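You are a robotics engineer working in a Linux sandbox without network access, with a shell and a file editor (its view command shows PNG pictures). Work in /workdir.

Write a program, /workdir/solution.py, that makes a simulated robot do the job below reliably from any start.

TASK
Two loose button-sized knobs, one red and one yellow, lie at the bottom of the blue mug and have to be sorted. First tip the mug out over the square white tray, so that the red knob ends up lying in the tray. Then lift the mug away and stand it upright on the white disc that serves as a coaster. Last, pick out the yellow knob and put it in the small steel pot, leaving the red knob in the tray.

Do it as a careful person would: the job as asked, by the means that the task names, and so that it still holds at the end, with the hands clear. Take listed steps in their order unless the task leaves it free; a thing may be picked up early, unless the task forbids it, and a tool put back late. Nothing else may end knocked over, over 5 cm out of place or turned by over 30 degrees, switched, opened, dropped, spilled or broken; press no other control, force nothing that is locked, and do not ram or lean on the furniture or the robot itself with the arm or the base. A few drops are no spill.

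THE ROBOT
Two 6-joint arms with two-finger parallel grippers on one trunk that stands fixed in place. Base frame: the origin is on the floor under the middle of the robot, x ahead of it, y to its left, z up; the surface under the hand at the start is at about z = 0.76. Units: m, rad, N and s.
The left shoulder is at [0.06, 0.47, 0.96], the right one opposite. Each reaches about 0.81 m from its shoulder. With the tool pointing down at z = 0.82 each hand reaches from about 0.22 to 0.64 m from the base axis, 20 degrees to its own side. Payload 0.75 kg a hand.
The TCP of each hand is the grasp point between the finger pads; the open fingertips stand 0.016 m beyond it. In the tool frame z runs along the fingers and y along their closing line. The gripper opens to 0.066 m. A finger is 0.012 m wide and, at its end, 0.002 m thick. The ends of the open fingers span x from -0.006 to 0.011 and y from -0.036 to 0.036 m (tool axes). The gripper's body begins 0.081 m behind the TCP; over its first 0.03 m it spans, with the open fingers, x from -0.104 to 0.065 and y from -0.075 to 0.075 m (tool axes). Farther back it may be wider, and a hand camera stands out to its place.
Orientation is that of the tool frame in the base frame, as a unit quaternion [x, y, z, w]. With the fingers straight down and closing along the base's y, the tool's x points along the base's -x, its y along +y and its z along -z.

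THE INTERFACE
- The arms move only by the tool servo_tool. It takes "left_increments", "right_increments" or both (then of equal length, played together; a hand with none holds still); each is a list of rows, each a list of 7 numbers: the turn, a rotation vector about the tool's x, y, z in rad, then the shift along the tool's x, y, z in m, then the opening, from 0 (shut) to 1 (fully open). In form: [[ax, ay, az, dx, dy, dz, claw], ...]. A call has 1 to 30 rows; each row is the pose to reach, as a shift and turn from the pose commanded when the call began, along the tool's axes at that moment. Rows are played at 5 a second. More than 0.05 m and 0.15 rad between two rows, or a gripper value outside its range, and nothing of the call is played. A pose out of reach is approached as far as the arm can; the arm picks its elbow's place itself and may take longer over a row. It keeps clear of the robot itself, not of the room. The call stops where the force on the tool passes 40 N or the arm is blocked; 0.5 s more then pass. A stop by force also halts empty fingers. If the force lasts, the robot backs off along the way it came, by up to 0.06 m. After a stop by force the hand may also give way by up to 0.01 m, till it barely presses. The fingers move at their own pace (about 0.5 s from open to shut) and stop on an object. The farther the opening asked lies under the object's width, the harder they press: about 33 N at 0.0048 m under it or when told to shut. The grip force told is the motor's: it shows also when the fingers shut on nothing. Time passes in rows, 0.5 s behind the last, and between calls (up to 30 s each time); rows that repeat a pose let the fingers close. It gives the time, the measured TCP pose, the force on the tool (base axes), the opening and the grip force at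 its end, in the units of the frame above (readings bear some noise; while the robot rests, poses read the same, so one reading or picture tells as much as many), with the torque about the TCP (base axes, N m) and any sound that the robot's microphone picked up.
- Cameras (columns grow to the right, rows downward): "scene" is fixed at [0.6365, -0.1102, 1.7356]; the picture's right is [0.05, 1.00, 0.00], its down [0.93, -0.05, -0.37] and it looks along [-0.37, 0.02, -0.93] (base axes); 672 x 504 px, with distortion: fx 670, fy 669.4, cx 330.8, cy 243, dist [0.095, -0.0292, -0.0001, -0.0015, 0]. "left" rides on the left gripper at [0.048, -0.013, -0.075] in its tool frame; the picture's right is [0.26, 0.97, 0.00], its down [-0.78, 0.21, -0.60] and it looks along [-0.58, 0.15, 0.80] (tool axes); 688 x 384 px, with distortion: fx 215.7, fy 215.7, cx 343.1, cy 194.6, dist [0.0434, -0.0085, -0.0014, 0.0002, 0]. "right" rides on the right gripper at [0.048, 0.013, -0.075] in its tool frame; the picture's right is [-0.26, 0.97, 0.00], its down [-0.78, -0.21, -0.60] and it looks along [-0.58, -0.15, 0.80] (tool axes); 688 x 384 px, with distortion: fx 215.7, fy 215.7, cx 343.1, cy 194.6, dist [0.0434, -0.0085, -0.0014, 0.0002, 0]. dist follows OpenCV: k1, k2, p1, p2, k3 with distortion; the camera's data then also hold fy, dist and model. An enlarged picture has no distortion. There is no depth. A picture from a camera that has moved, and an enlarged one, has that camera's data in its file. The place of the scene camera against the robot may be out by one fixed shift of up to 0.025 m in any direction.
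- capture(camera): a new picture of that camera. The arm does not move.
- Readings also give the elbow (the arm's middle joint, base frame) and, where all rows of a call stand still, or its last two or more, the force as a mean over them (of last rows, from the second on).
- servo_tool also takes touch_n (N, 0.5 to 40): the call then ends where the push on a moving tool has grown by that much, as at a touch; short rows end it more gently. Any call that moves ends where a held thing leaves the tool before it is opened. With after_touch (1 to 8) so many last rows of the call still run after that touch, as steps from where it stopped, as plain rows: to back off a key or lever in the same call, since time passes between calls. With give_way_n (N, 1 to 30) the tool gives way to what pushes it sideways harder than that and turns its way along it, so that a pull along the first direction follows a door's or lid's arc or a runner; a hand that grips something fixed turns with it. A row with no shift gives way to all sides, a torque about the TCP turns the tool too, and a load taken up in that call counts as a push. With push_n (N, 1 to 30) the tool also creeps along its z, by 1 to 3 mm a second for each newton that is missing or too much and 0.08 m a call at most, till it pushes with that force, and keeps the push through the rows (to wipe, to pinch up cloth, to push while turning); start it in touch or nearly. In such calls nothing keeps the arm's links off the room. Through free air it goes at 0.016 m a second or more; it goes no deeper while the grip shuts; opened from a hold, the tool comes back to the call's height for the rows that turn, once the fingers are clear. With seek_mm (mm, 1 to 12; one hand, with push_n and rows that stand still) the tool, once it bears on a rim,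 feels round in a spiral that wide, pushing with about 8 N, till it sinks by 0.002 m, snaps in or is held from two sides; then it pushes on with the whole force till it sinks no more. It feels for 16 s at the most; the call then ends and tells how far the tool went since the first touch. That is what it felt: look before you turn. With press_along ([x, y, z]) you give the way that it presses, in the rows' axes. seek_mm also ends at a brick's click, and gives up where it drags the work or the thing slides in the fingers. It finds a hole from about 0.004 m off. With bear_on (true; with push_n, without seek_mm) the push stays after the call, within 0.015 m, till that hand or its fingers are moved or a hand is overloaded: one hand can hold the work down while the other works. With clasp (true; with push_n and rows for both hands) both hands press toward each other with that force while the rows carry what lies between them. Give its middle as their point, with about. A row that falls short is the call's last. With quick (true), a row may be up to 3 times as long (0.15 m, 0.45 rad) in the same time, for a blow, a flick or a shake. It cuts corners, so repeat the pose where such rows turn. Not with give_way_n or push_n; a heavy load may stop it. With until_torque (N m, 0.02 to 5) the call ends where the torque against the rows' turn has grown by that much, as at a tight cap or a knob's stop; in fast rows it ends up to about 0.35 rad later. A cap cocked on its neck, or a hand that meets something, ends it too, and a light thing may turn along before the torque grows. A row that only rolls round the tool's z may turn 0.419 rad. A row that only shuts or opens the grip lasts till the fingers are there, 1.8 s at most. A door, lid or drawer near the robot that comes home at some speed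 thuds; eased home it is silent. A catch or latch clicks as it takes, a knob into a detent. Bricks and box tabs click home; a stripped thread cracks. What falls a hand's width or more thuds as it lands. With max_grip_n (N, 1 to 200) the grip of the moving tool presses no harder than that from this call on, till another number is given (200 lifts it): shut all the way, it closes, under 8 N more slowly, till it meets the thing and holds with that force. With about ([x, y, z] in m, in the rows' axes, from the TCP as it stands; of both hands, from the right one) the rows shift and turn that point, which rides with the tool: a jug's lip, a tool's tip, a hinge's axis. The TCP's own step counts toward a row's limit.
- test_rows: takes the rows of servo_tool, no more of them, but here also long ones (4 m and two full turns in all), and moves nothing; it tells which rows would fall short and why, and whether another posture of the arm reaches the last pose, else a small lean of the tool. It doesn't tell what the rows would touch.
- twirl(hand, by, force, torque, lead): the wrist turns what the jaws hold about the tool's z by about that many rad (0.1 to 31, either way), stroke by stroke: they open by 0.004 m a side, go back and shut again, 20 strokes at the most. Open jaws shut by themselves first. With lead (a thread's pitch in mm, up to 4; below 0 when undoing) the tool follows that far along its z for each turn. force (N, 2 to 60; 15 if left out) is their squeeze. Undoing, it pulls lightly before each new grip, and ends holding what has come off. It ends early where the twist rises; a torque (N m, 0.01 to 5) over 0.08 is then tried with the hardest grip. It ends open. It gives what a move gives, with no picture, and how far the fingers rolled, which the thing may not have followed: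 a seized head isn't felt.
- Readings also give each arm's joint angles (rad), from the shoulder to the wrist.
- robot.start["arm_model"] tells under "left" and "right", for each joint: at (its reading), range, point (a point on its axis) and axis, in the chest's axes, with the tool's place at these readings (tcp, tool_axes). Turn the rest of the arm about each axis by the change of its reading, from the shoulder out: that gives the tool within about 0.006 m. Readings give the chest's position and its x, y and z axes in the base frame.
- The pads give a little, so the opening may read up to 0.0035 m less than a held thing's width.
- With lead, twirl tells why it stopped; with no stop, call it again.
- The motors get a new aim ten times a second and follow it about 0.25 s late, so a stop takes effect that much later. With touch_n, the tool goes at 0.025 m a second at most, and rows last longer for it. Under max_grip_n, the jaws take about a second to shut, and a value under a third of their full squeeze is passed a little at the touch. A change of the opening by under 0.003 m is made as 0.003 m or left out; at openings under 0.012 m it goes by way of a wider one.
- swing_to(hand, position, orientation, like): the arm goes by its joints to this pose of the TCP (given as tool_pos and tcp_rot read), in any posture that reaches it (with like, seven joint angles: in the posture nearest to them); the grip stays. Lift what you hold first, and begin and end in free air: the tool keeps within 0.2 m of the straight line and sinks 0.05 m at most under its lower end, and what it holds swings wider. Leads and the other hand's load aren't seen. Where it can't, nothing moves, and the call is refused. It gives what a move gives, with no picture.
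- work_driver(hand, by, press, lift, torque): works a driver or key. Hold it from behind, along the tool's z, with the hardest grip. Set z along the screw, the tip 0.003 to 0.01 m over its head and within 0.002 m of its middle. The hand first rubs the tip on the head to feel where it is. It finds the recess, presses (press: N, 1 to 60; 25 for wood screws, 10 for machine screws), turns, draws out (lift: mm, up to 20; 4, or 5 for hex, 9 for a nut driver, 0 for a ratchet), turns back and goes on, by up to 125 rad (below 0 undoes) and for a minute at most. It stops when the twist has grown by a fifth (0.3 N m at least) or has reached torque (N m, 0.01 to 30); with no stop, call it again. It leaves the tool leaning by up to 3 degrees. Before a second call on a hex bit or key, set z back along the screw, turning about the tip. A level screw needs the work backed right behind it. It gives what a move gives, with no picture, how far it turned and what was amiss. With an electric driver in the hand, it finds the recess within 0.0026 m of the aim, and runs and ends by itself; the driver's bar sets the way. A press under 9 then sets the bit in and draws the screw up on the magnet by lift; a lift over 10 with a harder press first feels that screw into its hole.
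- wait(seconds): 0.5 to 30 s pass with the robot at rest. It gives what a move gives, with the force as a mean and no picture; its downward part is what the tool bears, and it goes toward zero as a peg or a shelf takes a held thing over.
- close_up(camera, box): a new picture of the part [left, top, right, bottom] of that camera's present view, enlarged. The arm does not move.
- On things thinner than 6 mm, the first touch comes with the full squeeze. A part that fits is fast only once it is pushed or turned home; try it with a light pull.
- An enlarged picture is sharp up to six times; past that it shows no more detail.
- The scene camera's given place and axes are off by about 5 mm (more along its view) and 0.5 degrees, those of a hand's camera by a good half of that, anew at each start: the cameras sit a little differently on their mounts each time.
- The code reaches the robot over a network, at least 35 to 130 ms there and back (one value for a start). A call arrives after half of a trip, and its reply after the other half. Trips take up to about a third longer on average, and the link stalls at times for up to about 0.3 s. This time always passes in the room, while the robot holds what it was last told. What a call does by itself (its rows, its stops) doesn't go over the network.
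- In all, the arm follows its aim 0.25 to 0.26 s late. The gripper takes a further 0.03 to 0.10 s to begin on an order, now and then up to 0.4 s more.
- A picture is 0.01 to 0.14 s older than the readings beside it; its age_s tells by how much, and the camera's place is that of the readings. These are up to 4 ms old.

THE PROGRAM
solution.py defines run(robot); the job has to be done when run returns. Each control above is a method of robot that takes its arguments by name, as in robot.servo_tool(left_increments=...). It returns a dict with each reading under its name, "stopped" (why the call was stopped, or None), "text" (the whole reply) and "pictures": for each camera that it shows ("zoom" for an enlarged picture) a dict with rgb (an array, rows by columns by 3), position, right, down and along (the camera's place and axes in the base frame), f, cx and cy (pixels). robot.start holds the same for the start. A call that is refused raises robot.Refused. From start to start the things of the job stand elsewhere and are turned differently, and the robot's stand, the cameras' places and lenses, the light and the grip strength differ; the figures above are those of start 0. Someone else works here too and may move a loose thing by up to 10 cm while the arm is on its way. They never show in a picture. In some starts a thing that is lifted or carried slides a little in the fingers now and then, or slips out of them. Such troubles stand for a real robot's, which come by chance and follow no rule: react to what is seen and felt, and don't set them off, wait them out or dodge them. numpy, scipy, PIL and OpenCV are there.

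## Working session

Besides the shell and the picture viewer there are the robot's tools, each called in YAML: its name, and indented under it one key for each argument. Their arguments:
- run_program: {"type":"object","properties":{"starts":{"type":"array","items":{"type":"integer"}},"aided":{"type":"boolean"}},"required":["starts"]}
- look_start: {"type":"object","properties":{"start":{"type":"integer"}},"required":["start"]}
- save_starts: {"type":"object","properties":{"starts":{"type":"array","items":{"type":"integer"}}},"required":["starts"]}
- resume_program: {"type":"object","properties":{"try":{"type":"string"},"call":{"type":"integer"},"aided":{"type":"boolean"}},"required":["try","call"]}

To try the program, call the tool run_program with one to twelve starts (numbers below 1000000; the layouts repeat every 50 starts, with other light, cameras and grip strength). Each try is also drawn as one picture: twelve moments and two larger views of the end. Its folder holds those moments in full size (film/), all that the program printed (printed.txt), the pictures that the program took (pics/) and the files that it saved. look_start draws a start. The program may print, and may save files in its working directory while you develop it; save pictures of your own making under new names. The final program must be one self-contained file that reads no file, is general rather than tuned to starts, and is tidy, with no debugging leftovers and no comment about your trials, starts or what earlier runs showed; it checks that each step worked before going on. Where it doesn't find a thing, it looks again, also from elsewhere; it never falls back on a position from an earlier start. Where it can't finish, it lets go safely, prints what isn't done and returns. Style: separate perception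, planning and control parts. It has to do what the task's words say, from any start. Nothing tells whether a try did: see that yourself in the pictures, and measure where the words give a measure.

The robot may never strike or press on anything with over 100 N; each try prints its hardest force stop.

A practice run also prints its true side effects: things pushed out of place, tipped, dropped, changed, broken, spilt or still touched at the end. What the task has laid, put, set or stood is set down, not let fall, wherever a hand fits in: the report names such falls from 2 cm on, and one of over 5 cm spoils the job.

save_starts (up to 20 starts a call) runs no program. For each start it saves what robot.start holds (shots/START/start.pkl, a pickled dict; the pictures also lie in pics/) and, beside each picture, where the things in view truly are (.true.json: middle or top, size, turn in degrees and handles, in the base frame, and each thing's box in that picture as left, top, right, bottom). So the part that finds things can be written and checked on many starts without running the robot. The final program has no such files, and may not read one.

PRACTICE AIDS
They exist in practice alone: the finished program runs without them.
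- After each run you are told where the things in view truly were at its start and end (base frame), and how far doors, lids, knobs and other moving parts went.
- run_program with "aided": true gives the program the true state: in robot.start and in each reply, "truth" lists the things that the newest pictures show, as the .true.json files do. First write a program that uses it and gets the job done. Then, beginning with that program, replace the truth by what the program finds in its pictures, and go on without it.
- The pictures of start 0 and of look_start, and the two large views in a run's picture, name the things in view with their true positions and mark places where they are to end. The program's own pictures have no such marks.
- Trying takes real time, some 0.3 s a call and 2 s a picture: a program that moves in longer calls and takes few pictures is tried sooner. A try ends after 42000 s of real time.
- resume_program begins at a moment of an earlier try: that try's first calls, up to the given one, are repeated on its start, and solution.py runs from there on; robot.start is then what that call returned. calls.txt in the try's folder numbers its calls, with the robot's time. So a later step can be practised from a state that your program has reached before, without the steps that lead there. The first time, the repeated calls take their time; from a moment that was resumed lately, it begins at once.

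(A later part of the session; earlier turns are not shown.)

```bash
cd /workdir && cat dev/src/a_base.py dev/src/b_view.py
```

```text
"""Tip two knobs out of a mug into a tray, stand the mug on a disc, put the yellow knob in a pot.

The parts, in order: geometry, perception, planning, control, and the steps of the job.
Units are metres, radians and newtons. A pose is a 4 x 4 matrix in the base frame.
"""
import copy
import itertools
from collections import Counter, namedtuple

import cv2
import numpy as np
from scipy.linalg import block_diag
from scipy.spatial.transform import Rotation

# ======================================================================================
# Geometry: the things, poses and the arm
# ======================================================================================

TABLE = 0.76
TRAY_HALF, TRAY_HEIGHT, TRAY_FLOOR, TRAY_INNER = 0.12, 0.03, 0.003, 0.114
DISC_RADIUS, DISC_HEIGHT = 0.06, 0.001
POT_RADIUS, POT_HEIGHT, POT_FLOOR = 0.047, 0.085, 0.007
MUG_RADIUS, MUG_HEIGHT, MUG_FLOOR, MUG_WALL = 0.039, 0.095, 0.007, 0.004
KNOB_RADIUS, KNOB_TOP_RADIUS, KNOB_HEIGHT = 0.01, 0.008, 0.016
# Middle line of the handle in the mug's frame: x toward the handle, z up from the foot.
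HANDLE = np.array([[0.043, 0, 0.0775], [0.0495, 0, 0.0804], [0.0595, 0, 0.0763], [0.067, 0, 0.0662],
                   [0.069, 0, 0.054], [0.065, 0, 0.040], [0.056, 0, 0.0256], [0.0446, 0, 0.0166]])

FULL_OPENING = 0.066
UPPER_ARM, ELBOW_KINK, FOREARM, HAND_LENGTH = np.hypot(0.3, 0.06), np.arctan2(0.06, 0.3), 0.3, 0.2
SHOULDER = {"left": np.array([0.06, 0.47, 0.96]), "right": np.array([0.06, -0.47, 0.96])}
# The left arm counts its waist and both rolls the other way round.
JOINT_SIGNS = {"left": np.array([-1, 1, 1, -1, 1, -1]), "right": np.ones(6)}
TOOL_IN_WRIST = np.array([[0.0, 0, 1], [0, 1, 0], [-1, 0, 0]])

X, Y, Z = np.eye(3)


def unit(v):
    return v / np.maximum(np.linalg.norm(v, axis=-1, keepdims=True), 1e-12)


def wrap(angle):
    return (angle + np.pi) % (2 * np.pi) - np.pi


def heading(angle):
    return np.array([np.cos(angle), np.sin(angle), 0.0])


def bearing(v):
    return np.arctan2(v[1], v[0])


def turn(rotation_vector):
    return cv2.Rodrigues(np.asarray(rotation_vector, float))[0]


def turn_vector(matrix):
    return Rotation.from_matrix(matrix).as_rotvec()


def pose(rotation=None, position=(0, 0, 0)):
    result = np.eye(4)
    if rotation is not None:
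        result[:3, :3] = rotation
    result[:3, 3] = position
    return result


def upright(position, yaw=0.0):
    return pose(turn(Z * yaw), position)


def inverse(p):
    return pose(p[:3, :3].T, -p[:3, :3].T @ p[:3, 3])


def apply(p, points):
    return points @ p[:3, :3].T + p[:3, 3]


def shifted(p, shift):
    return pose(p[:3, :3], p[:3, 3] + shift)


def nudged(p, twist):
    """The pose turned about its own origin and shifted, both along the outer axes."""
    return pose(turn(twist[:3]) @ p[:3, :3], p[:3, 3] + twist[3:])


def twist_between(a, b):
    return np.r_[turn_vector(b[:3, :3] @ a[:3, :3].T), b[:3, 3] - a[:3, 3]]


def between(a, b, step=0.02, angle=0.1):
    """Poses along the straight way from a (left out) to b."""
    twist = twist_between(a, b)
    count = int(max(1, np.ceil(np.linalg.norm(twist[3:]) / step), np.ceil(np.linalg.norm(twist[:3]) / angle)))
    return [nudged(a, twist * k / count) for k in range(1, count + 1)]


def pointing(azimuth, lean):
    """Tool axes for fingers that lean from straight down toward an azimuth, hand camera trailing."""
    return turn(Z * azimuth) @ turn(Y * (np.pi - lean))


def arm_chain(side, joints):
    """The elbow, the wrist and the tool's pose at these joint angles."""
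    q = joints * JOINT_SIGNS[side]
    waist = turn(Z * q[0])
    elbow = SHOULDER[side] + UPPER_ARM * (waist @ turn(Y * (q[1] + ELBOW_KINK)))[:, 2]
    forearm = waist @ turn(Y * (q[1] + q[2] - np.pi / 2))
    wrist = elbow + FOREARM * forearm[:, 0]
    axes = forearm @ turn(X * q[3]) @ turn(Y * q[4]) @ turn(X * q[5]) @ TOOL_IN_WRIST
    return elbow, wrist, pose(axes, wrist + HAND_LENGTH * axes[:, 2])


def tool_at(side, joints):
    return arm_chain(side, joints)[2]


def postures(side, tool):
    """The joint angles, elbow up, that reach a tool pose: none, or one for each bend of the wrist."""
    reach = tool[:3, 3] - HAND_LENGTH * tool[:3, 2] - SHOULDER[side]
    cosine = (reach @ reach - UPPER_ARM ** 2 - FOREARM ** 2) / (2 * UPPER_ARM * FOREARM)
    if abs(cosine) > 1:
        return []
    bend, waist = np.arccos(cosine), bearing(reach)
    lean = np.arctan2(np.hypot(*reach[:2]), reach[2]) - np.arctan2(FOREARM * np.sin(bend), UPPER_ARM + FOREARM * cosine)
    w = (turn(Z * waist) @ turn(Y * (lean + bend - np.pi / 2))).T @ tool[:3, :3] @ TOOL_IN_WRIST.T
    return [JOINT_SIGNS[side] * [waist, lean - ELBOW_KINK, bend + ELBOW_KINK, np.arctan2(s * w[1, 0], -s * w[2, 0]),
                                 s * np.arccos(np.clip(w[0, 0], -1, 1)), np.arctan2(s * w[0, 1], s * w[0, 2])]
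            for s in (1, -1)]


def ring(radius, height, count):
    """Points of a level circle, anticlockwise, and their tangents."""
    angles = np.arange(count) * 2 * np.pi / count
    outward = np.c_[np.cos(angles), np.sin(angles), np.zeros(count)]
    return radius * outward + height * Z, np.cross(Z, outward)


class Failure(Exception):
    """A step can't be carried out."""



class Setback(Failure):
    """A step has gone wrong, but may be tried again."""

# ======================================================================================
# Perception: pictures, outlines of the things, and a filter that also calibrates the arms
# ======================================================================================

# Kinds of edge: three named after what lies on the inner side, a thin bright rim, and a
# glinting rim, which shows as a bright line in places and as a step of either sense in others.
LIGHT, BLUE, DARK, RIM, GLINT = range(5)
# Cross-sections of a finger: place along the tool's z, half width, thickness.
FINGER = [(0.016, 0.005, 0.002), (-0.01, 0.011, 0.010), (-0.036, 0.019, 0.019),
          (-0.047, 0.026, 0.026), (-0.072, 0.026, 0.026), (-0.081, 0.026, 0.042)]

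EDGE_NOISE = 1.5

Reading = namedtuple("Reading", "side joints tool width")
Outline = namedtuple("Outline", "points tangents kinds")


def finger_corners(width, sign, sections, margin=0.0):
    return np.array([[x, sign * (width / 2 + y), z + margin] for z, half, thick in sections
                     for x in (-half - margin, half + margin) for y in (-margin, thick + margin)])


class View:
    """One picture, freed of distortion. `reading` is that of the arm that carries the camera."""

    def __init__(self, picture, reading=None):
        self.reading = reading
        self.focal = np.array([picture["f"], picture.get("fy", picture["f"])])
        self.centre = np.array([picture["cx"], picture["cy"]])
        axes = np.c_[picture["right"], picture["down"], picture["along"]]
        self.camera = pose(Rotation.from_matrix(axes).as_matrix(), picture["position"])
        rgb = picture["rgb"]
        self.size = np.array(rgb.shape[1::-1])
        self.clear = np.ones(rgb.shape[:2], np.uint8)
        if "dist" in picture:
            lens = np.array([[self.focal[0], 0, self.centre[0]], [0, self.focal[1], self.centre[1]], [0, 0, 1]])
            maps = cv2.initUndistortRectifyMap(lens, np.array(picture["dist"]), None, lens, rgb.shape[1::-1], cv2.CV_32FC1)
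            rgb = cv2.remap(rgb, *maps, cv2.INTER_CUBIC, borderMode=cv2.BORDER_REPLICATE)
            self.clear = cv2.remap(self.clear, *maps, cv2.INTER_NEAREST)
        self.rgb = cv2.GaussianBlur(rgb.astype(np.float32), (0, 0), 0.7)
        light = self.rgb.mean(axis=2) / 255
        around = cv2.blur(light, (41, 41)) + 0.15
        blue = (self.rgb[..., 2] - self.rgb[..., 0]) / 255 / np.sqrt(around) / 2 - 0.4 * (light - 0.5).clip(0)
        logarithm = np.log(self.rgb / 255 + 0.1)
        self.channels = {LIGHT: light, BLUE: blue, DARK: -logarithm[..., 2] / 4, RIM: logarithm[..., 0] / 2, GLINT: light / np.sqrt(around)}
        if reading is not None:
            for sign in (1, -1):
                for sections in (FINGER[:3], FINGER[3:5]):
                    self.hide(apply(reading.tool, finger_corners(reading.width, sign, sections, 0.0035)), self.camera)

    def project(self, points, camera):
        local = (points - camera[:3, 3]) @ camera[:3, :3]
        return local[..., :2] / np.maximum(local[..., 2:], 1e-3) * self.focal + self.centre

    def covered(self, points, camera):
        """A mask of what the convex body round these points covers."""
        mask = np.zeros_like(self.clear)
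        ahead = (points - camera[:3, 3]) @ camera[:3, 2] > 0.002
        if ahead.sum() > 2:
            corners = np.clip(self.project(points[ahead], camera), -2e4, 2e4).round().astype(np.int32)
            cv2.fillConvexPoly(mask, cv2.convexHull(corners), 1)
        return mask

    def hide(self, points, camera):
        """Leave a body out of all searches."""
        self.clear &= 1 - self.covered(points, camera)

    @staticmethod
    def sample(image, pixels):
        grid = np.clip(pixels, -1e4, 1e4).astype(np.float32).reshape(len(pixels), -1, 2)
        smooth = cv2.INTER_NEAREST if image.dtype == np.uint8 else cv2.INTER_LINEAR
        return cv2.remap(image, grid[..., 0], grid[..., 1], smooth).reshape(pixels.shape[:-1] + image.shape[2:])

    def normals(self, points, tangents, camera):
        """The pixels of outline points and the outward normals there."""
        pixels = self.project(points, camera)
        along = unit(self.project(points + 1e-4 * tangents, camera) - pixels)
        return pixels, along[..., ::-1] * [-1, 1]

    def edges(self, outline, camera, reach):
        """Search across an outline for its edges: their pixels, normals, which were found, which could be seen."""
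        pixels, normals = self.normals(outline.points, outline.tangents, camera)
        span = int(np.clip(0.006 * self.focal[0] / np.linalg.norm(outline.points - camera[:3, 3], axis=1).min(), 4, 24))
        steps = np.arange(-2 * reach - span, 2 * reach + span + 1) / 2
        probes = pixels[:, None] + steps[:, None] * normals[:, None]
        sideways = (normals[:, ::-1] * [1, -1])[:, None]
        profile, free = np.zeros(probes.shape[:2]), np.zeros(probes.shape[:2], bool)
        for kind in np.unique(outline.kinds):
            rows = outline.kinds == kind
            profile[rows] = np.mean([self.sample(self.channels[kind], probes[rows] + k * sideways[rows])
                                     for k in (-1.5, 0, 1.5)], axis=0)
            free[rows] = self.sample(self.clear, probes[rows]) > 0

        def moved(table, by):
            return table[:, span + by:len(steps) - span + by]

        kinds, step = outline.kinds[:, None], moved(profile, -2) - moved(profile, 2)
        ridge = (moved(profile, -1) + moved(profile, 1) - moved(profile, -span) - moved(profile, span)) / 2
        ridge -= 0.3 * np.abs(moved(profile, -span) - moved(profile, span))
        half = max(2, round(0.4 * span))
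        rise = moved(profile, 2 - half) - np.maximum(moved(profile, -2 - half), moved(profile, -span))
        rim = (rise.clip(0) + (moved(profile, half - 2) - moved(profile, half + 2)).clip(0)) / 1.5
        strength = np.select([kinds == RIM, kinds == GLINT], [rim, np.maximum(2 * ridge, np.abs(step))], step)
        strength *= moved(free, -span) & moved(free, span)
        # A white thing's border leads from bright to dark, unlike the shadings within it.
        contrast = moved(profile, -2) / (np.abs(np.minimum(moved(profile, 2), moved(profile, 4))) + 0.08)
        offsets = steps[span:-span]
        chosen = (strength * np.where(kinds == LIGHT, contrast, 1) * np.exp(-0.5 * (offsets / reach) ** 2)).argmax(axis=1)
        peak = (strength * (np.abs(np.arange(len(offsets)) - chosen[:, None]) <= 3)).argmax(axis=1).clip(1, len(offsets) - 2)
        before, top, after = (strength[np.arange(len(peak)), peak + k] for k in (-1, 0, 1))
        offset = offsets[peak] + 0.5 * np.clip(0.5 * (before - after) / np.minimum(before - 2 * top + after, -1e-6), -1, 1)
        visible = free[:, len(steps) // 2 - span - 2] & free[:, len(steps) // 2 + span + 2]
        return pixels + offset[:, None] * normals, normals, visible & (top > 0.025) & (before > 0) & (after > 0), visible


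def outline_of(*parts):
    """Join parts given as (points, tangents, kind). Seen from the camera, outlines run anticlockwise."""
    return Outline(np.vstack([p[0] for p in parts]), np.vstack([np.broadcast_to(p[1], p[0].shape) for p in parts]),
                   np.concatenate([np.full(len(p[0]), p[2]) for p in parts]))


def joined(outlines):
    return Outline(*(np.concatenate(parts) for parts in zip(*outlines)))


def placed(outline, p):
    return Outline(apply(p, outline.points), outline.tangents @ p[:3, :3].T, outline.kinds)


def flanks(eye, radius, heights, kind):
    """The two straight sides of a standing cylinder as seen from the eye."""
    distance = np.hypot(*eye[:2])
    if distance < radius + 0.2 * abs(eye[2]) or distance < 1.3 * radius:
        return []
    spread = np.arccos(radius / distance)
    return [(radius * heading(bearing(eye) + s * spread) + heights[:, None] * Z, s * Z, kind) for s in (1, -1)]


def behind_cylinder(points, eye, radius, height):
    """Which points a standing cylinder hides, or shows itself behind."""
    ray = points - eye
    a, b = (ray[:, :2] ** 2).sum(axis=1) + 1e-12, ray[:, :2] @ eye[:2]
    square = b ** 2 - a * (eye[:2] @ eye[:2] - radius ** 2)
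    root = np.sqrt(np.maximum(square, 0))
    levels = eye[2] + ray[:, 2] * np.array([(-b - root) / a, (-b + root) / a])
    return (square > 0) & (levels.min(axis=0) < height) & (levels.max(axis=0) > 0)


def tray_outline(eye):
    along, top = np.linspace(-0.104, 0.104, 18)[:, None], (TRAY_HEIGHT - 0.0017) * Z
    sides = [heading(k * np.pi / 2) for k in range(4)]
    return outline_of(*[((TRAY_HALF + 0.0005) * d + along * np.cross(Z, d) + top, np.cross(Z, d), LIGHT) for d in sides])


def disc_outline(eye):
    return outline_of((*ring(DISC_RADIUS - 0.0013, DISC_HEIGHT, 32), LIGHT))


def pot_outline(eye):
    floor, tangents = ring(POT_RADIUS - 0.0037, POT_FLOOR, 24)
    at_rim = floor + (eye - floor) * (POT_HEIGHT - POT_FLOOR) / (eye[2] - POT_FLOOR)
    shows = np.hypot(*at_rim[:, :2].T) < POT_RADIUS - 0.004
    return outline_of((*ring(POT_RADIUS - 0.0002, POT_HEIGHT, 36), GLINT), (floor[shows], tangents[shows], LIGHT))


def mug_body_outline(eye):
    parts = flanks(eye, MUG_RADIUS - 0.0007, np.linspace(0.01, 0.085, 8), BLUE)
    parts.append((*ring(MUG_RADIUS - 0.0015, MUG_HEIGHT - 0.0008, 36), RIM))
    foot, tangents = ring(MUG_RADIUS - 0.0016, 0.002, 24)
    faces = (unit(foot * [1, 1, 0]) * unit((eye - foot) * [1, 1, 0])).sum(axis=1) > 0.3
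    return outline_of(*parts, (foot[faces], tangents[faces], BLUE))


def mug_mouth_outline(count=48):
    """All that shows of the body on a white ground, which its glaze mirrors and its rim merges with."""
    return outline_of((*ring(MUG_RADIUS - 0.0015, MUG_HEIGHT - 0.0008, count), RIM))
< truncated lines 328-517 >
... square millimetres."""
    white = np.percentile(view.rgb[view.clear > 0], 90, axis=0)
    red, green, blue = (view.rgb[(view.covered(points, camera) & view.clear) > 0] / white).T
    vivid = (red - blue > 0.08) & (red > 1.8 * blue)
    hue = (green - blue)[vivid] / (red - blue)[vivid]
    pixel = (1000 * np.linalg.norm(points.mean(axis=0) - camera[:3, 3]) / view.focal[0]) ** 2
    return pixel * ((hue > 0.45).sum() - (hue < 0.25).sum())


def find_knobs(view, camera, area):
    """The knobs that a picture shows in an area, two at the most."""
    view.clear &= view.covered(area.border, camera)
    girth = outline_of((*ring(KNOB_RADIUS, KNOB_HEIGHT / 2, 20), DARK))
    scores, knobs = match_shifted(view, camera, girth, area.spots, 0.005) / len(girth.points), []
    for _ in range(5):
        if len(knobs) == 2 or scores.max() < 0.2:
            break
        spot = area.spots[scores.argmax()]
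        scores[np.linalg.norm(area.spots - spot, axis=1) < 0.012] = 0
        place, score = fit_knob(view, camera, spot)
        if score > 0.42 and all(np.linalg.norm(place[:3, 3] - knob.centre) > 0.014 for knob in knobs):
            knobs.append(Knob(place, yellowness(view, camera, apply(place, 1.1 * KNOB_POINTS))))
    return knobs


class World:
    """A Kalman filter over the things' places and over what the arms and cameras misread.

    Each arm has joint offsets, a shift of its foot, a misplacement of its camera, and a `drift`:
    the rest of its error, which holds only near the posture in which it was seen.
    """

    DRIFT = np.r_[np.full(3, 0.006), np.full(3, 0.002)]
    UNKNOWN = np.array([0.05, 0.05, 0.5])

    def __init__(self):
        spreads = {"scene": np.r_[np.full(3, 0.01), np.full(3, 0.015)], **{name: self.UNKNOWN for name in OUTLINES}}
        for side in SHOULDER:
            spreads[side, "joints"] = np.array([0.02, 0.015, 0.015, 0.05, 0.035, 0.05])
            spreads[side, "foot"] = np.full(3, 0.003)
            spreads[side, "mount"] = np.r_[np.full(3, 0.005), np.full(3, 0.0015)]
            spreads[side, "drift"] = self.DRIFT
        ends = np.cumsum([len(s) for s in spreads.values()])
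        self.slots = {key: np.arange(end - len(s), end) for (key, s), end in zip(spreads.items(), ends)}
        self.state = np.zeros(ends[-1])
        self.covariance = np.diag(np.concatenate(list(spreads.values())) ** 2)
        self.known = set()
        # The cameras that have seen each thing at its present place.
        self.witnesses = {name: set() for name in OUTLINES}
        self.handle_known = False
        # The knobs that lie in the open, in the tray or on the table.
        self.knobs = []
        # From where to where in x the table is known to be there and free of devices.
        self.free_span = [np.inf, -np.inf]
        self.seen_from = {side: np.zeros(6) for side in SHOULDER}

    # ---- what the estimate says ----

    def thing(self, name, state=None):
        x, y, yaw = (self.state if state is None else state)[self.slots[name]]
        return upright([x, y, self.level([x, y, TABLE]) if name == "mug" else TABLE], yaw)

    def place(self, name):
        return self.thing(name)[:3, 3]

    def in_tray(self, point):
        x, y, yaw = self.state[self.slots["tray"]]
        offset = (point[0] - x + 1j * (point[1] - y)) * np.exp(-1j * yaw)
        return "tray" in self.known and max(abs(offset.real), abs(offset.imag)) < TRAY_HALF

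    def on_disc(self, point):
        return "disc" in self.known and np.hypot(*(point[:2] - self.state[self.slots["disc"][:2]])) < DISC_RADIUS

    def level(self, point):
        """The height of the surface under a point."""
        return TABLE + TRAY_FLOOR * self.in_tray(point) + DISC_HEIGHT * self.on_disc(point)

    def inside(self, name):
        """The area within the tray, the pot or the mug."""
        axis = np.arange(-0.108, 0.109, 0.003)
        grid = np.array([(x, y, 0) for x in axis for y in axis])
        if name == "tray":
            spots = grid + TRAY_FLOOR * Z
            border = np.array([(x, y, TRAY_HEIGHT) for x in (-0.117, 0.117) for y in (-0.117, 0.117)])
        else:
            floor, top = (POT_FLOOR, POT_HEIGHT) if name == "pot" else (MUG_FLOOR, MUG_HEIGHT)
            spots, border = grid[np.hypot(*grid[:, :2].T) < RADII[name] - 0.011] + floor * Z, ring(RADII[name] - 0.003, top, 24)[0]
        return Area(apply(self.thing(name), spots), apply(self.thing(name), border))

    def on_table(self, middle, half):
        """A square area of the bare table."""
        axis = np.arange(-half, half, 0.003)
        spots = np.array([(middle[0] + x, middle[1] + y, TABLE) for x in axis for y in axis])
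        bare = np.abs(apply(inverse(self.thing("tray")), spots)[:, :2]).max(axis=1) > TRAY_HALF + 0.007
        for name in self.known & {"mug", "pot"}:
            bare &= np.hypot(*(spots - self.place(name))[:, :2].T) > RADII[name] + 0.007
        corners = np.array([(x, y, 0) for x in (-1, 1) for y in (-1, 1)]) * (half + 0.02)
        return Area(spots[bare & (spots[:, 0] < self.free_span[1])], corners + [*middle[:2], TABLE])

    def around(self, knob):
        """The area close round a knob."""
        area = self.inside("tray") if self.in_tray(knob.centre) else self.on_table(knob.centre, 0.04)
        return Area(area.spots[np.linalg.norm(area.spots - knob.centre, axis=1) < 0.04], area.border)

    def drift_share(self, side, joints):
        return np.exp(-(np.linalg.norm(joints - self.seen_from[side]) / 1.0) ** 2)

    def true_tool(self, side, joints, state=None):
        state = self.state if state is None else state
        tool = shifted(tool_at(side, joints + state[self.slots[side, "joints"]]), state[self.slots[side, "foot"]])
        return nudged(tool, self.drift_share(side, joints) * state[self.slots[side, "drift"]])

    def joints_for(self, side, tool, near):
        """The joint readings, nearest to `near`, at which the tool truly has this pose; None if out of reach."""
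        offsets = self.state[self.slots[side, "joints"]]
        joints = near
        for _ in range(2):
            drift = self.drift_share(side, joints) * self.state[self.slots[side, "drift"]]
            options = postures(side, shifted(nudged(tool, -drift), -self.state[self.slots[side, "foot"]]))
            if not options:
                return None
            joints = min((near + wrap(q - offsets - near) for q in options), key=lambda q: np.abs(q - near).sum())
        return joints

    def camera(self, view, state=None):
        state = self.state if state is None else state
        if view.reading is None:
            return nudged(view.camera, state[self.slots["scene"]])
        return self.true_tool(*view.reading[:2], state) @ self.mount(view, state)

    def mount(self, view, state=None):
        """A hand camera's pose in its tool's frame."""
        state = self.state if state is None else state
        return nudged(inverse(view.reading.tool) @ view.camera, state[self.slots[view.reading.side, "mount"]])

    # ---- changing the estimate ----

    def reset(self, slots, values, spreads):
        self.state[slots] = values
        self.covariance[slots, :] = self.covariance[:, slots] = 0
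        self.covariance[slots, slots] = np.square(spreads)

    def assume(self, name, place, spread=UNKNOWN):
        """Put a thing at (x, y, yaw), forgetting all that was known of it."""
        self.reset(self.slots[name], place, spread)
        self.known.add(name)
        self.witnesses[name] = set()

    def widen_free_span(self):
        """Where things stand, the table is free."""
        for name in self.known:
            x = apply(self.thing(name), OUTLINES[name](Z).points)[:, 0]
            self.free_span = [min(self.free_span[0], x.min()), max(self.free_span[1], x.max() + 0.005)]

    def age(self, view):
        """Let the drift fade with the change of posture, and allow that the things have crept."""
        for name in self.known:
            self.covariance[self.slots[name], self.slots[name]] += np.square([0.001, 0.001, 0.008])
        if view.reading is not None:
            side, joints = view.reading[:2]
            slots, share = self.slots[side, "drift"], self.drift_share(side, joints)
            self.state[slots] *= share
            self.covariance[slots, :] *= share
            self.covariance[:, slots] *= share
            self.covariance[slots, slots] += (1.02 - share ** 2) * self.DRIFT ** 2
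            self.seen_from[side] = joints

    def outline(self, name, eye, state):
        """A thing's outline for an eye in its own frame, without what the mug or the pot hides of it."""
        place = self.thing(name, state)
        outline = mug_mouth_outline() if name == "mug" and place[2, 3] > TABLE else OUTLINES[name](eye)
        if name == "mug" and self.handle_known:
            outline = joined([outline, handle_outline(eye)])
        shows = np.ones(len(outline.points), bool)
        for other, height in (("mug", MUG_HEIGHT), ("pot", POT_HEIGHT)):
            if other != name and other in self.known:
                foot = self.thing(other, state)[:3, 3]
                points, origin = apply(place, outline.points) - foot, apply(place, eye) - foot
                farther = np.hypot(*(points - origin)[:, :2].T) > np.hypot(*origin[:2]) - RADII[other]
                shows &= ~(farther & behind_cylinder(points, origin, RADII[other] + 0.004, height + 0.004))
        return Outline(*(part[shows] for part in outline))

    def involved(self, view, names):
        """The entries of the state that bear on where these things show in a view."""
        keys = ["scene"] if view.reading is None else [(view.reading.side, k) for k in ("joints", "foot", "mount", "drift")]
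        return np.concatenate([self.slots[key] for key in keys + list(names)])

    def align(self, view, names):
        """A first guess of the state, by trying out the three ways in which the picture is least certain."""
        camera, parts = self.camera(view), {}
        for name in names:
            outline = self.outline(name, apply(inverse(self.thing(name)), camera[:3, 3]), self.state)
            pixels = view.project(apply(self.thing(name), outline.points), camera)
            parts[name] = Outline(*(part[(np.abs(pixels - view.centre) < 0.55 * view.size).all(axis=1)] for part in outline))
        whole = joined(placed(part, self.thing(name)) for name, part in parts.items())
        if len(whole.points) < 16:
            return self.state

        def shown(state):
            return view.project(np.vstack([apply(self.thing(n, state), p.points) for n, p in parts.items()]), self.camera(view, state)).ravel()

        root = np.linalg.cholesky(self.covariance)
        ways, sizes, mixes = np.linalg.svd(slopes_of(shown, self.state, self.involved(view, names)) @ root, full_matrices=False)
        spreads = sizes[:3] / np.sqrt(len(whole.points))
        slack = max(4.0, 0.3 * np.prod(spreads) ** (1 / 3))
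        grid = np.array(list(itertools.product(*(np.arange(-n, n + 1) * slack / s for s in spreads for n in [int(3.3 * s / slack)]))))
        pixels, normals = view.normals(whole.points, whole.tangents, camera)
        placings = pixels + (grid * sizes[:3] @ ways[:, :3].T).reshape(len(grid), -1, 2)
        scores = match(view, placings, normals, whole.kinds, slack) - 0.3 * (grid ** 2).sum(axis=1)
        return self.state + root @ (grid[scores.argmax()] @ mixes[:3])

    def fit(self, view, name, state):
        """Fit a thing to a picture, from a guess of the state. Keeps the result, and says so, if it is borne out."""
        result = trace(view, lambda eye: self.outline(name, eye, state),
                       lambda trial: inverse(self.thing(name, trial)) @ self.camera(view, trial),
                       state, self.state, self.covariance, self.involved(view, [name]), 0.001 if name == "disc" else 0.0003)
        if result:
            self.state, self.covariance = result
            self.witnesses[name].add(view.reading and view.reading.side)
        return bool(result)

    def plausible(self, name, place):
        """Whether a thing can stand there: only the mug may stand on the tray or the disc."""
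        others = [other for other in self.known - {name} if {name, other} not in ({"mug", "tray"}, {"mug", "disc"})]
        return all(np.hypot(*(place[:2] - self.place(other)[:2])) > 0.75 * (RADII[name] + RADII[other]) for other in others)

    def search(self, view, name):
        """Look for a thing round about where it stood or, if that isn't sure, all over the table."""
        sure = name in self.known and len(self.witnesses[name]) > 1
        area = self.place(name)[:2, None] + [-0.14, 0.14] if sure else WORKSPACE
        for place in candidates(view, self.camera(view), name, area):
            if self.plausible(name, place):
                trial = copy.deepcopy(self)
                trial.assume(name, place)
                trial.handle_known &= name != "mug"
                if trial.fit(view, name, trial.state):
                    vars(self).update(vars(trial))
                    return True
        return False

    def find_handle(self, view):
        """Turn the mug to where its handle shows."""
        yaw = handle_direction(view, self.camera(view), self.place("mug"))
        slot = self.slots["mug"][2:]
        if yaw is not None and not (self.handle_known and abs(wrap(yaw - self.state[slot][0])) < 0.15):
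            self.reset(slot, yaw, 0.1)
            self.handle_known = True
            self.fit(view, "mug", self.state)
        return yaw is not None

    def note_knobs(self, found):
        """Take in the knobs that a picture shows; returns those that they are taken for."""
        noted = []
        for new in found:
            old = min(self.knobs, key=lambda knob: np.linalg.norm(knob.centre - new.centre), default=None)
            if old is None or old in noted or np.linalg.norm(old.centre - new.centre) > 0.014:
                self.knobs.append(new)
                noted.append(new)
            else:
                old.place, old.yellowness = new.place, old.yellowness + new.yellowness
                noted.append(old)
        return noted

    def observe(self, view, wanted=()):
        """Update from a picture; the `wanted` things are searched for if they aren't where they were.

        Returns the names of what was seen; "handle" counts as a thing of its own.
        """
        self.age(view)
        seen = set()
        for _ in range(2):
            for name in OUTLINES:
                if name in self.known - seen and self.fit(view, name, self.align(view, [name] if seen else self.known)):
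                    seen.add(name)
            if not seen:
                break
        seen.update(name for name in OUTLINES if name in set(wanted) - seen and self.search(view, name))
        if "mug" in seen and self.find_handle(view):
            seen.add("handle")
        return seen
```

```bash
cd /workdir && sed -n 176,372p dev/src/b_view.py
```

```text
    """All that shows of the body on a white ground, which its glaze mirrors and its rim merges with."""
    return outline_of((*ring(MUG_RADIUS - 0.0015, MUG_HEIGHT - 0.0008, count), RIM))


def handle_outline(eye):
    """Both sides of the handle's tube, where the mug's body is not in line with them."""
    middle, tangents = (HANDLE[1:] + HANDLE[:-1]) / 2, unit(np.diff(HANDLE, axis=0))
    middle, tangents = np.vstack([middle, HANDLE[1:-1]]), np.vstack([tangents, unit(HANDLE[2:] - HANDLE[:-2])])
    across = unit(np.cross(tangents, eye - middle))
    half = np.hypot(0.0065 * across[:, 1], 0.0045 * np.hypot(across[:, 0], across[:, 2]))[:, None]
    parts = []
    for s in (1, -1):
        points = middle + s * half * across
        shows = ~behind_cylinder(points, eye, MUG_RADIUS + 0.002, MUG_HEIGHT + 0.002)
        parts.append((points[shows], s * tangents[shows], BLUE))
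    return outline_of(*parts)


OUTLINES = {"tray": tray_outline, "disc": disc_outline, "mug": mug_body_outline, "pot": pot_outline}
RADII = {"tray": TRAY_HALF, "disc": DISC_RADIUS, "pot": POT_RADIUS, "mug": MUG_RADIUS}
# The part of the table that the arms can work on: x, then y.
WORKSPACE = ((0.2, 0.62), (-0.55, 0.55))


def match(view, pixels, normals, kinds, slack):
    """How well each of many placings of an outline fits the picture, if it may be off by `slack` pixels."""
    across = np.broadcast_to(normals * np.maximum(slack, 2.0), pixels.shape)
    scores = np.zeros(pixels.shape[:2])
    for kind in np.unique(kinds):
        at, step = pixels[:, kinds == kind], across[:, kinds == kind]
        values = np.array([view.sample(view.channels[kind], at + s * step) for s in (-1, -1 / 3, 1 / 3, 1)])
        inner, outer = values[[0, 0, 1, 2]], values[[3, 1, 2, 3]]
        if kind == LIGHT:
            score = np.log((inner + 0.08) / (outer + 0.08)).clip(-0.6, 0.6) / 0.6 * (inner / 0.45).clip(0, 1)
        elif kind == BLUE:
            score = ((inner - outer) / 0.12).clip(-1, 1) * ((inner + 0.03) / 0.07).clip(0, 1)
        elif kind == DARK:
            score = ((inner - outer) / 0.2).clip(-1, 1)
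        elif kind == RIM:
            score = ((values[1:3].max(axis=0) - values[[0, 3]].mean(axis=0)) / 0.12).clip(-1, 1)[None]
        else:
            score = (np.abs(inner - outer) / 0.12).clip(0, 1)
        shows = view.sample(view.clear, at - step) * view.sample(view.clear, at + step)
        scores[:, kinds == kind] = shows * (score[0] + 2 * score.max(axis=0)) / 3
    return scores.sum(axis=1)


def match_shifted(view, camera, outline, shifts, slack):
    """The same for an outline in space at many shifts, with the slack in metres."""
    points = outline.points + shifts[:, None]
    distance = np.linalg.norm(points.mean(axis=1) - camera[:3, 3], axis=1)[:, None, None]
    return match(view, *view.normals(points, outline.tangents, camera), outline.kinds, slack * view.focal[0] / distance)


def candidates(view, camera, name, area, count=4):
    """The likeliest places of a thing in an area of the table, best first, as (x, y, yaw)."""
    step, cell = {"tray": (0.01, 0.14), "disc": (0.005, 0.09)}.get(name, (0.003, 0.06))
    axis = np.arange(-cell / 2, cell / 2, step)
    shifts = np.array([(x, y, 0) for x in axis for y in axis])
    found = []
    for x, y in itertools.product(*(np.arange(low + cell / 2, high + cell / 2, cell) for low, high in area)):
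        for yaw in np.arange(12) * np.pi / 24 if name == "tray" else [0.0]:
            place = upright([x, y, TABLE], yaw)
            outline = placed(OUTLINES[name](apply(inverse(place), camera[:3, 3])), place)
            scores = match_shifted(view, camera, outline, shifts, step) / len(outline.points)
            found.append((scores.max(), np.r_[shifts[scores.argmax(), :2] + [x, y], yaw]))
    best = []
    for score, place in sorted(found, key=lambda item: -item[0]):
        if score > 0.15 and len(best) < count and all(np.hypot(*(place - other)[:2]) > 0.03 for other in best):
            best.append(place)
    return best


def handle_direction(view, camera, foot):
    """The yaw at which the handle stands out from the mug, or None if it doesn't show."""
    yaws, scores = np.arange(120) * np.pi / 60, []
    for yaw in yaws:
        place = upright(foot, yaw)
        outline = placed(handle_outline(apply(inverse(place), camera[:3, 3])), place)
        scores.append(match_shifted(view, camera, outline, np.zeros((1, 3)), 0.004)[0] if len(outline.points) else 0)
    return yaws[np.argmax(scores)] if max(scores) > 4 else None


def slopes_of(function, state, free):
    """The derivatives of a function that depends on the entries `free` alone."""
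    values = function(state)
    slopes = np.zeros((len(values), len(state)))
    for index in free:
        slopes[:, index] = (function(state + 1e-6 * (np.arange(len(state)) == index)) - values) / 1e-6
    return slopes


def trace(view, shape, viewpoint, guess, prior, covariance, free, swell=0.0003):
    """Fit a state to the edges in a picture, robustly and under a Gaussian prior; None if it isn't borne out.

    `viewpoint(state)` is the camera's pose in a thing's frame and `shape(eye)` the thing's outline there.
    Only the entries `free` move it. The thing may look larger or smaller than it is by about `swell`.
    """
    state, prior = np.r_[guess, 0], np.r_[prior, 0]
    information = block_diag(np.linalg.inv(covariance), swell ** -2)
    for share in np.linspace(0, 1, 5):
        camera = viewpoint(state[:-1])
        outline = shape(camera[:3, 3])
        if len(outline.points) < 16:
            return None
        scale = view.focal[0] / np.linalg.norm(outline.points - camera[:3, 3], axis=1).mean()
        reach = round(max(7, 0.012 * scale) ** (1 - share) * max(3, 0.003 * scale) ** share)
        pixels, normals, found, visible = view.edges(outline, camera, reach)
        if found.sum() < 16:
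            return None

        def errors(trial):
            return ((view.project(outline.points, viewpoint(trial[:-1])) - pixels) * normals).sum(axis=1)[found] + scale * trial[-1]

        for _ in range(3):
            misses, slopes = errors(state), slopes_of(errors, state, [*free, len(state) - 1])
            weighted = slopes / (1 + (1.5 * misses / reach) ** 2)[:, None] ** 2 / EDGE_NOISE ** 2
            total = information + weighted.T @ slopes
            state = state - np.linalg.solve(total, weighted.T @ misses + information @ (state - prior))
    agreeing, change = (np.abs(errors(state)) < 0.45 * reach).sum(), state - prior
    if agreeing < max(16, 0.7 * visible.sum()) or change @ information @ change > 30:
        return None
    return state[:-1], np.linalg.inv(total)[:-1, :-1]


def held_mug(view, camera, grip):
    """How the mug sits in the fingers now: the tool's pose in its frame, or None. The camera is in the tool's frame."""
    def viewpoint(twist):
        return grip @ inverse(nudged(np.eye(4), twist)) @ camera

    outline = mug_mouth_outline(90)
    twists = [np.array([0, 0, twist, 0, 0, slide]) for twist in np.arange(-8, 9) * 0.045 for slide in np.arange(-5, 11) * 0.002]
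    pixels, normals = zip(*(view.normals(outline.points, outline.tangents, viewpoint(twist)) for twist in twists))
    scores = match(view, np.array(pixels), np.array(normals), outline.kinds, 9)
    spreads = np.array([0.01, 0.012, 0.2, 0.002, 0.0015, 0.01])
    for best in np.argsort(-scores)[:4]:
        result = trace(view, lambda eye: outline, viewpoint, twists[best], np.zeros(6), np.diag(spreads ** 2), range(6))
        if result:
            return viewpoint(result[0]) @ inverse(camera)
    return None


KNOB_POINTS = np.vstack([ring(KNOB_RADIUS, -KNOB_HEIGHT / 2, 16)[0], ring(KNOB_TOP_RADIUS, KNOB_HEIGHT / 2 + 0.001, 16)[0]])
# How a knob can rest on a floor: cap up, cap down, or on its side.
STANCES = ([pose(None, 0.008 * Z), pose(turn(X * np.pi), 0.009 * Z)]
           + [pose(turn(Z * yaw) @ turn(Y * 1.69), 0.0092 * Z) for yaw in np.arange(24) * np.pi / 12])

# Somewhere that knobs may lie: spots on its floor, and the border through which they are seen.
Area = namedtuple("Area", "spots border")


class Knob:
    """A knob's pose. `yellowness` is the yellow area seen on it less the red, in square millimetres."""

    def __init__(self, place, yellowness):
        self.place, self.yellowness = place, yellowness

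    @property
    def centre(self):
        return self.place[:3, 3]

    @property
    def points(self):
        return apply(self.place, KNOB_POINTS)


def silhouette(view, camera, points, count=32):
    """Evenly spaced pixels round the convex body of these points, and the outward normals there."""
    hull = cv2.convexHull(view.project(points, camera).astype(np.float32))[:, 0]
    hull = np.vstack([hull, hull[:1]])
    lengths = np.r_[0, np.cumsum(np.linalg.norm(np.diff(hull, axis=0), axis=1))]
    pixels = np.array([np.interp(np.arange(count) / count * lengths[-1], lengths, values) for values in hull.T]).T
    return pixels, unit(np.roll(pixels, -1, axis=0) - np.roll(pixels, 1, axis=0))[:, ::-1] * [1, -1]


def fit_knob(view, camera, spot):
    """The pose of a knob near a spot on a floor that fits the picture best, and how well, from 0 to 1."""
    scale = view.focal[0] / np.linalg.norm(spot - camera[:3, 3])
    for step, slack in ((0.0015, 0.0025), (0.0005, 0.0012)):
        shifts = np.array([(x, y, 0) for x in range(-4, 5) for y in range(-4, 5)]) * step
        moves = view.project(spot + shifts, camera) - view.project(spot, camera)
        scores = []
        for stance in STANCES:
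            pixels, normals = silhouette(view, camera, apply(stance, KNOB_POINTS) + spot)
            scores.append(match(view, pixels + moves[:, None], normals, np.full(len(pixels), DARK), slack * scale) / len(pixels))
        stance, shift = np.unravel_index(np.argmax(scores), np.shape(scores))
        spot = spot + shifts[shift]
    return shifted(STANCES[stance], spot), np.max(scores)


def yellowness(view, camera, points):
    """The yellow area less the red within the convex body of these points, in square millimetres."""
    white = np.percentile(view.rgb[view.clear > 0], 90, axis=0)
    red, green, blue = (view.rgb[(view.covered(points, camera) & view.clear) > 0] / white).T
    vivid = (red - blue > 0.08) & (red > 1.8 * blue)
    hue = (green - blue)[vivid] / (red - blue)[vivid]
    pixel = (1000 * np.linalg.norm(points.mean(axis=0) - camera[:3, 3]) / view.focal[0]) ** 2
```

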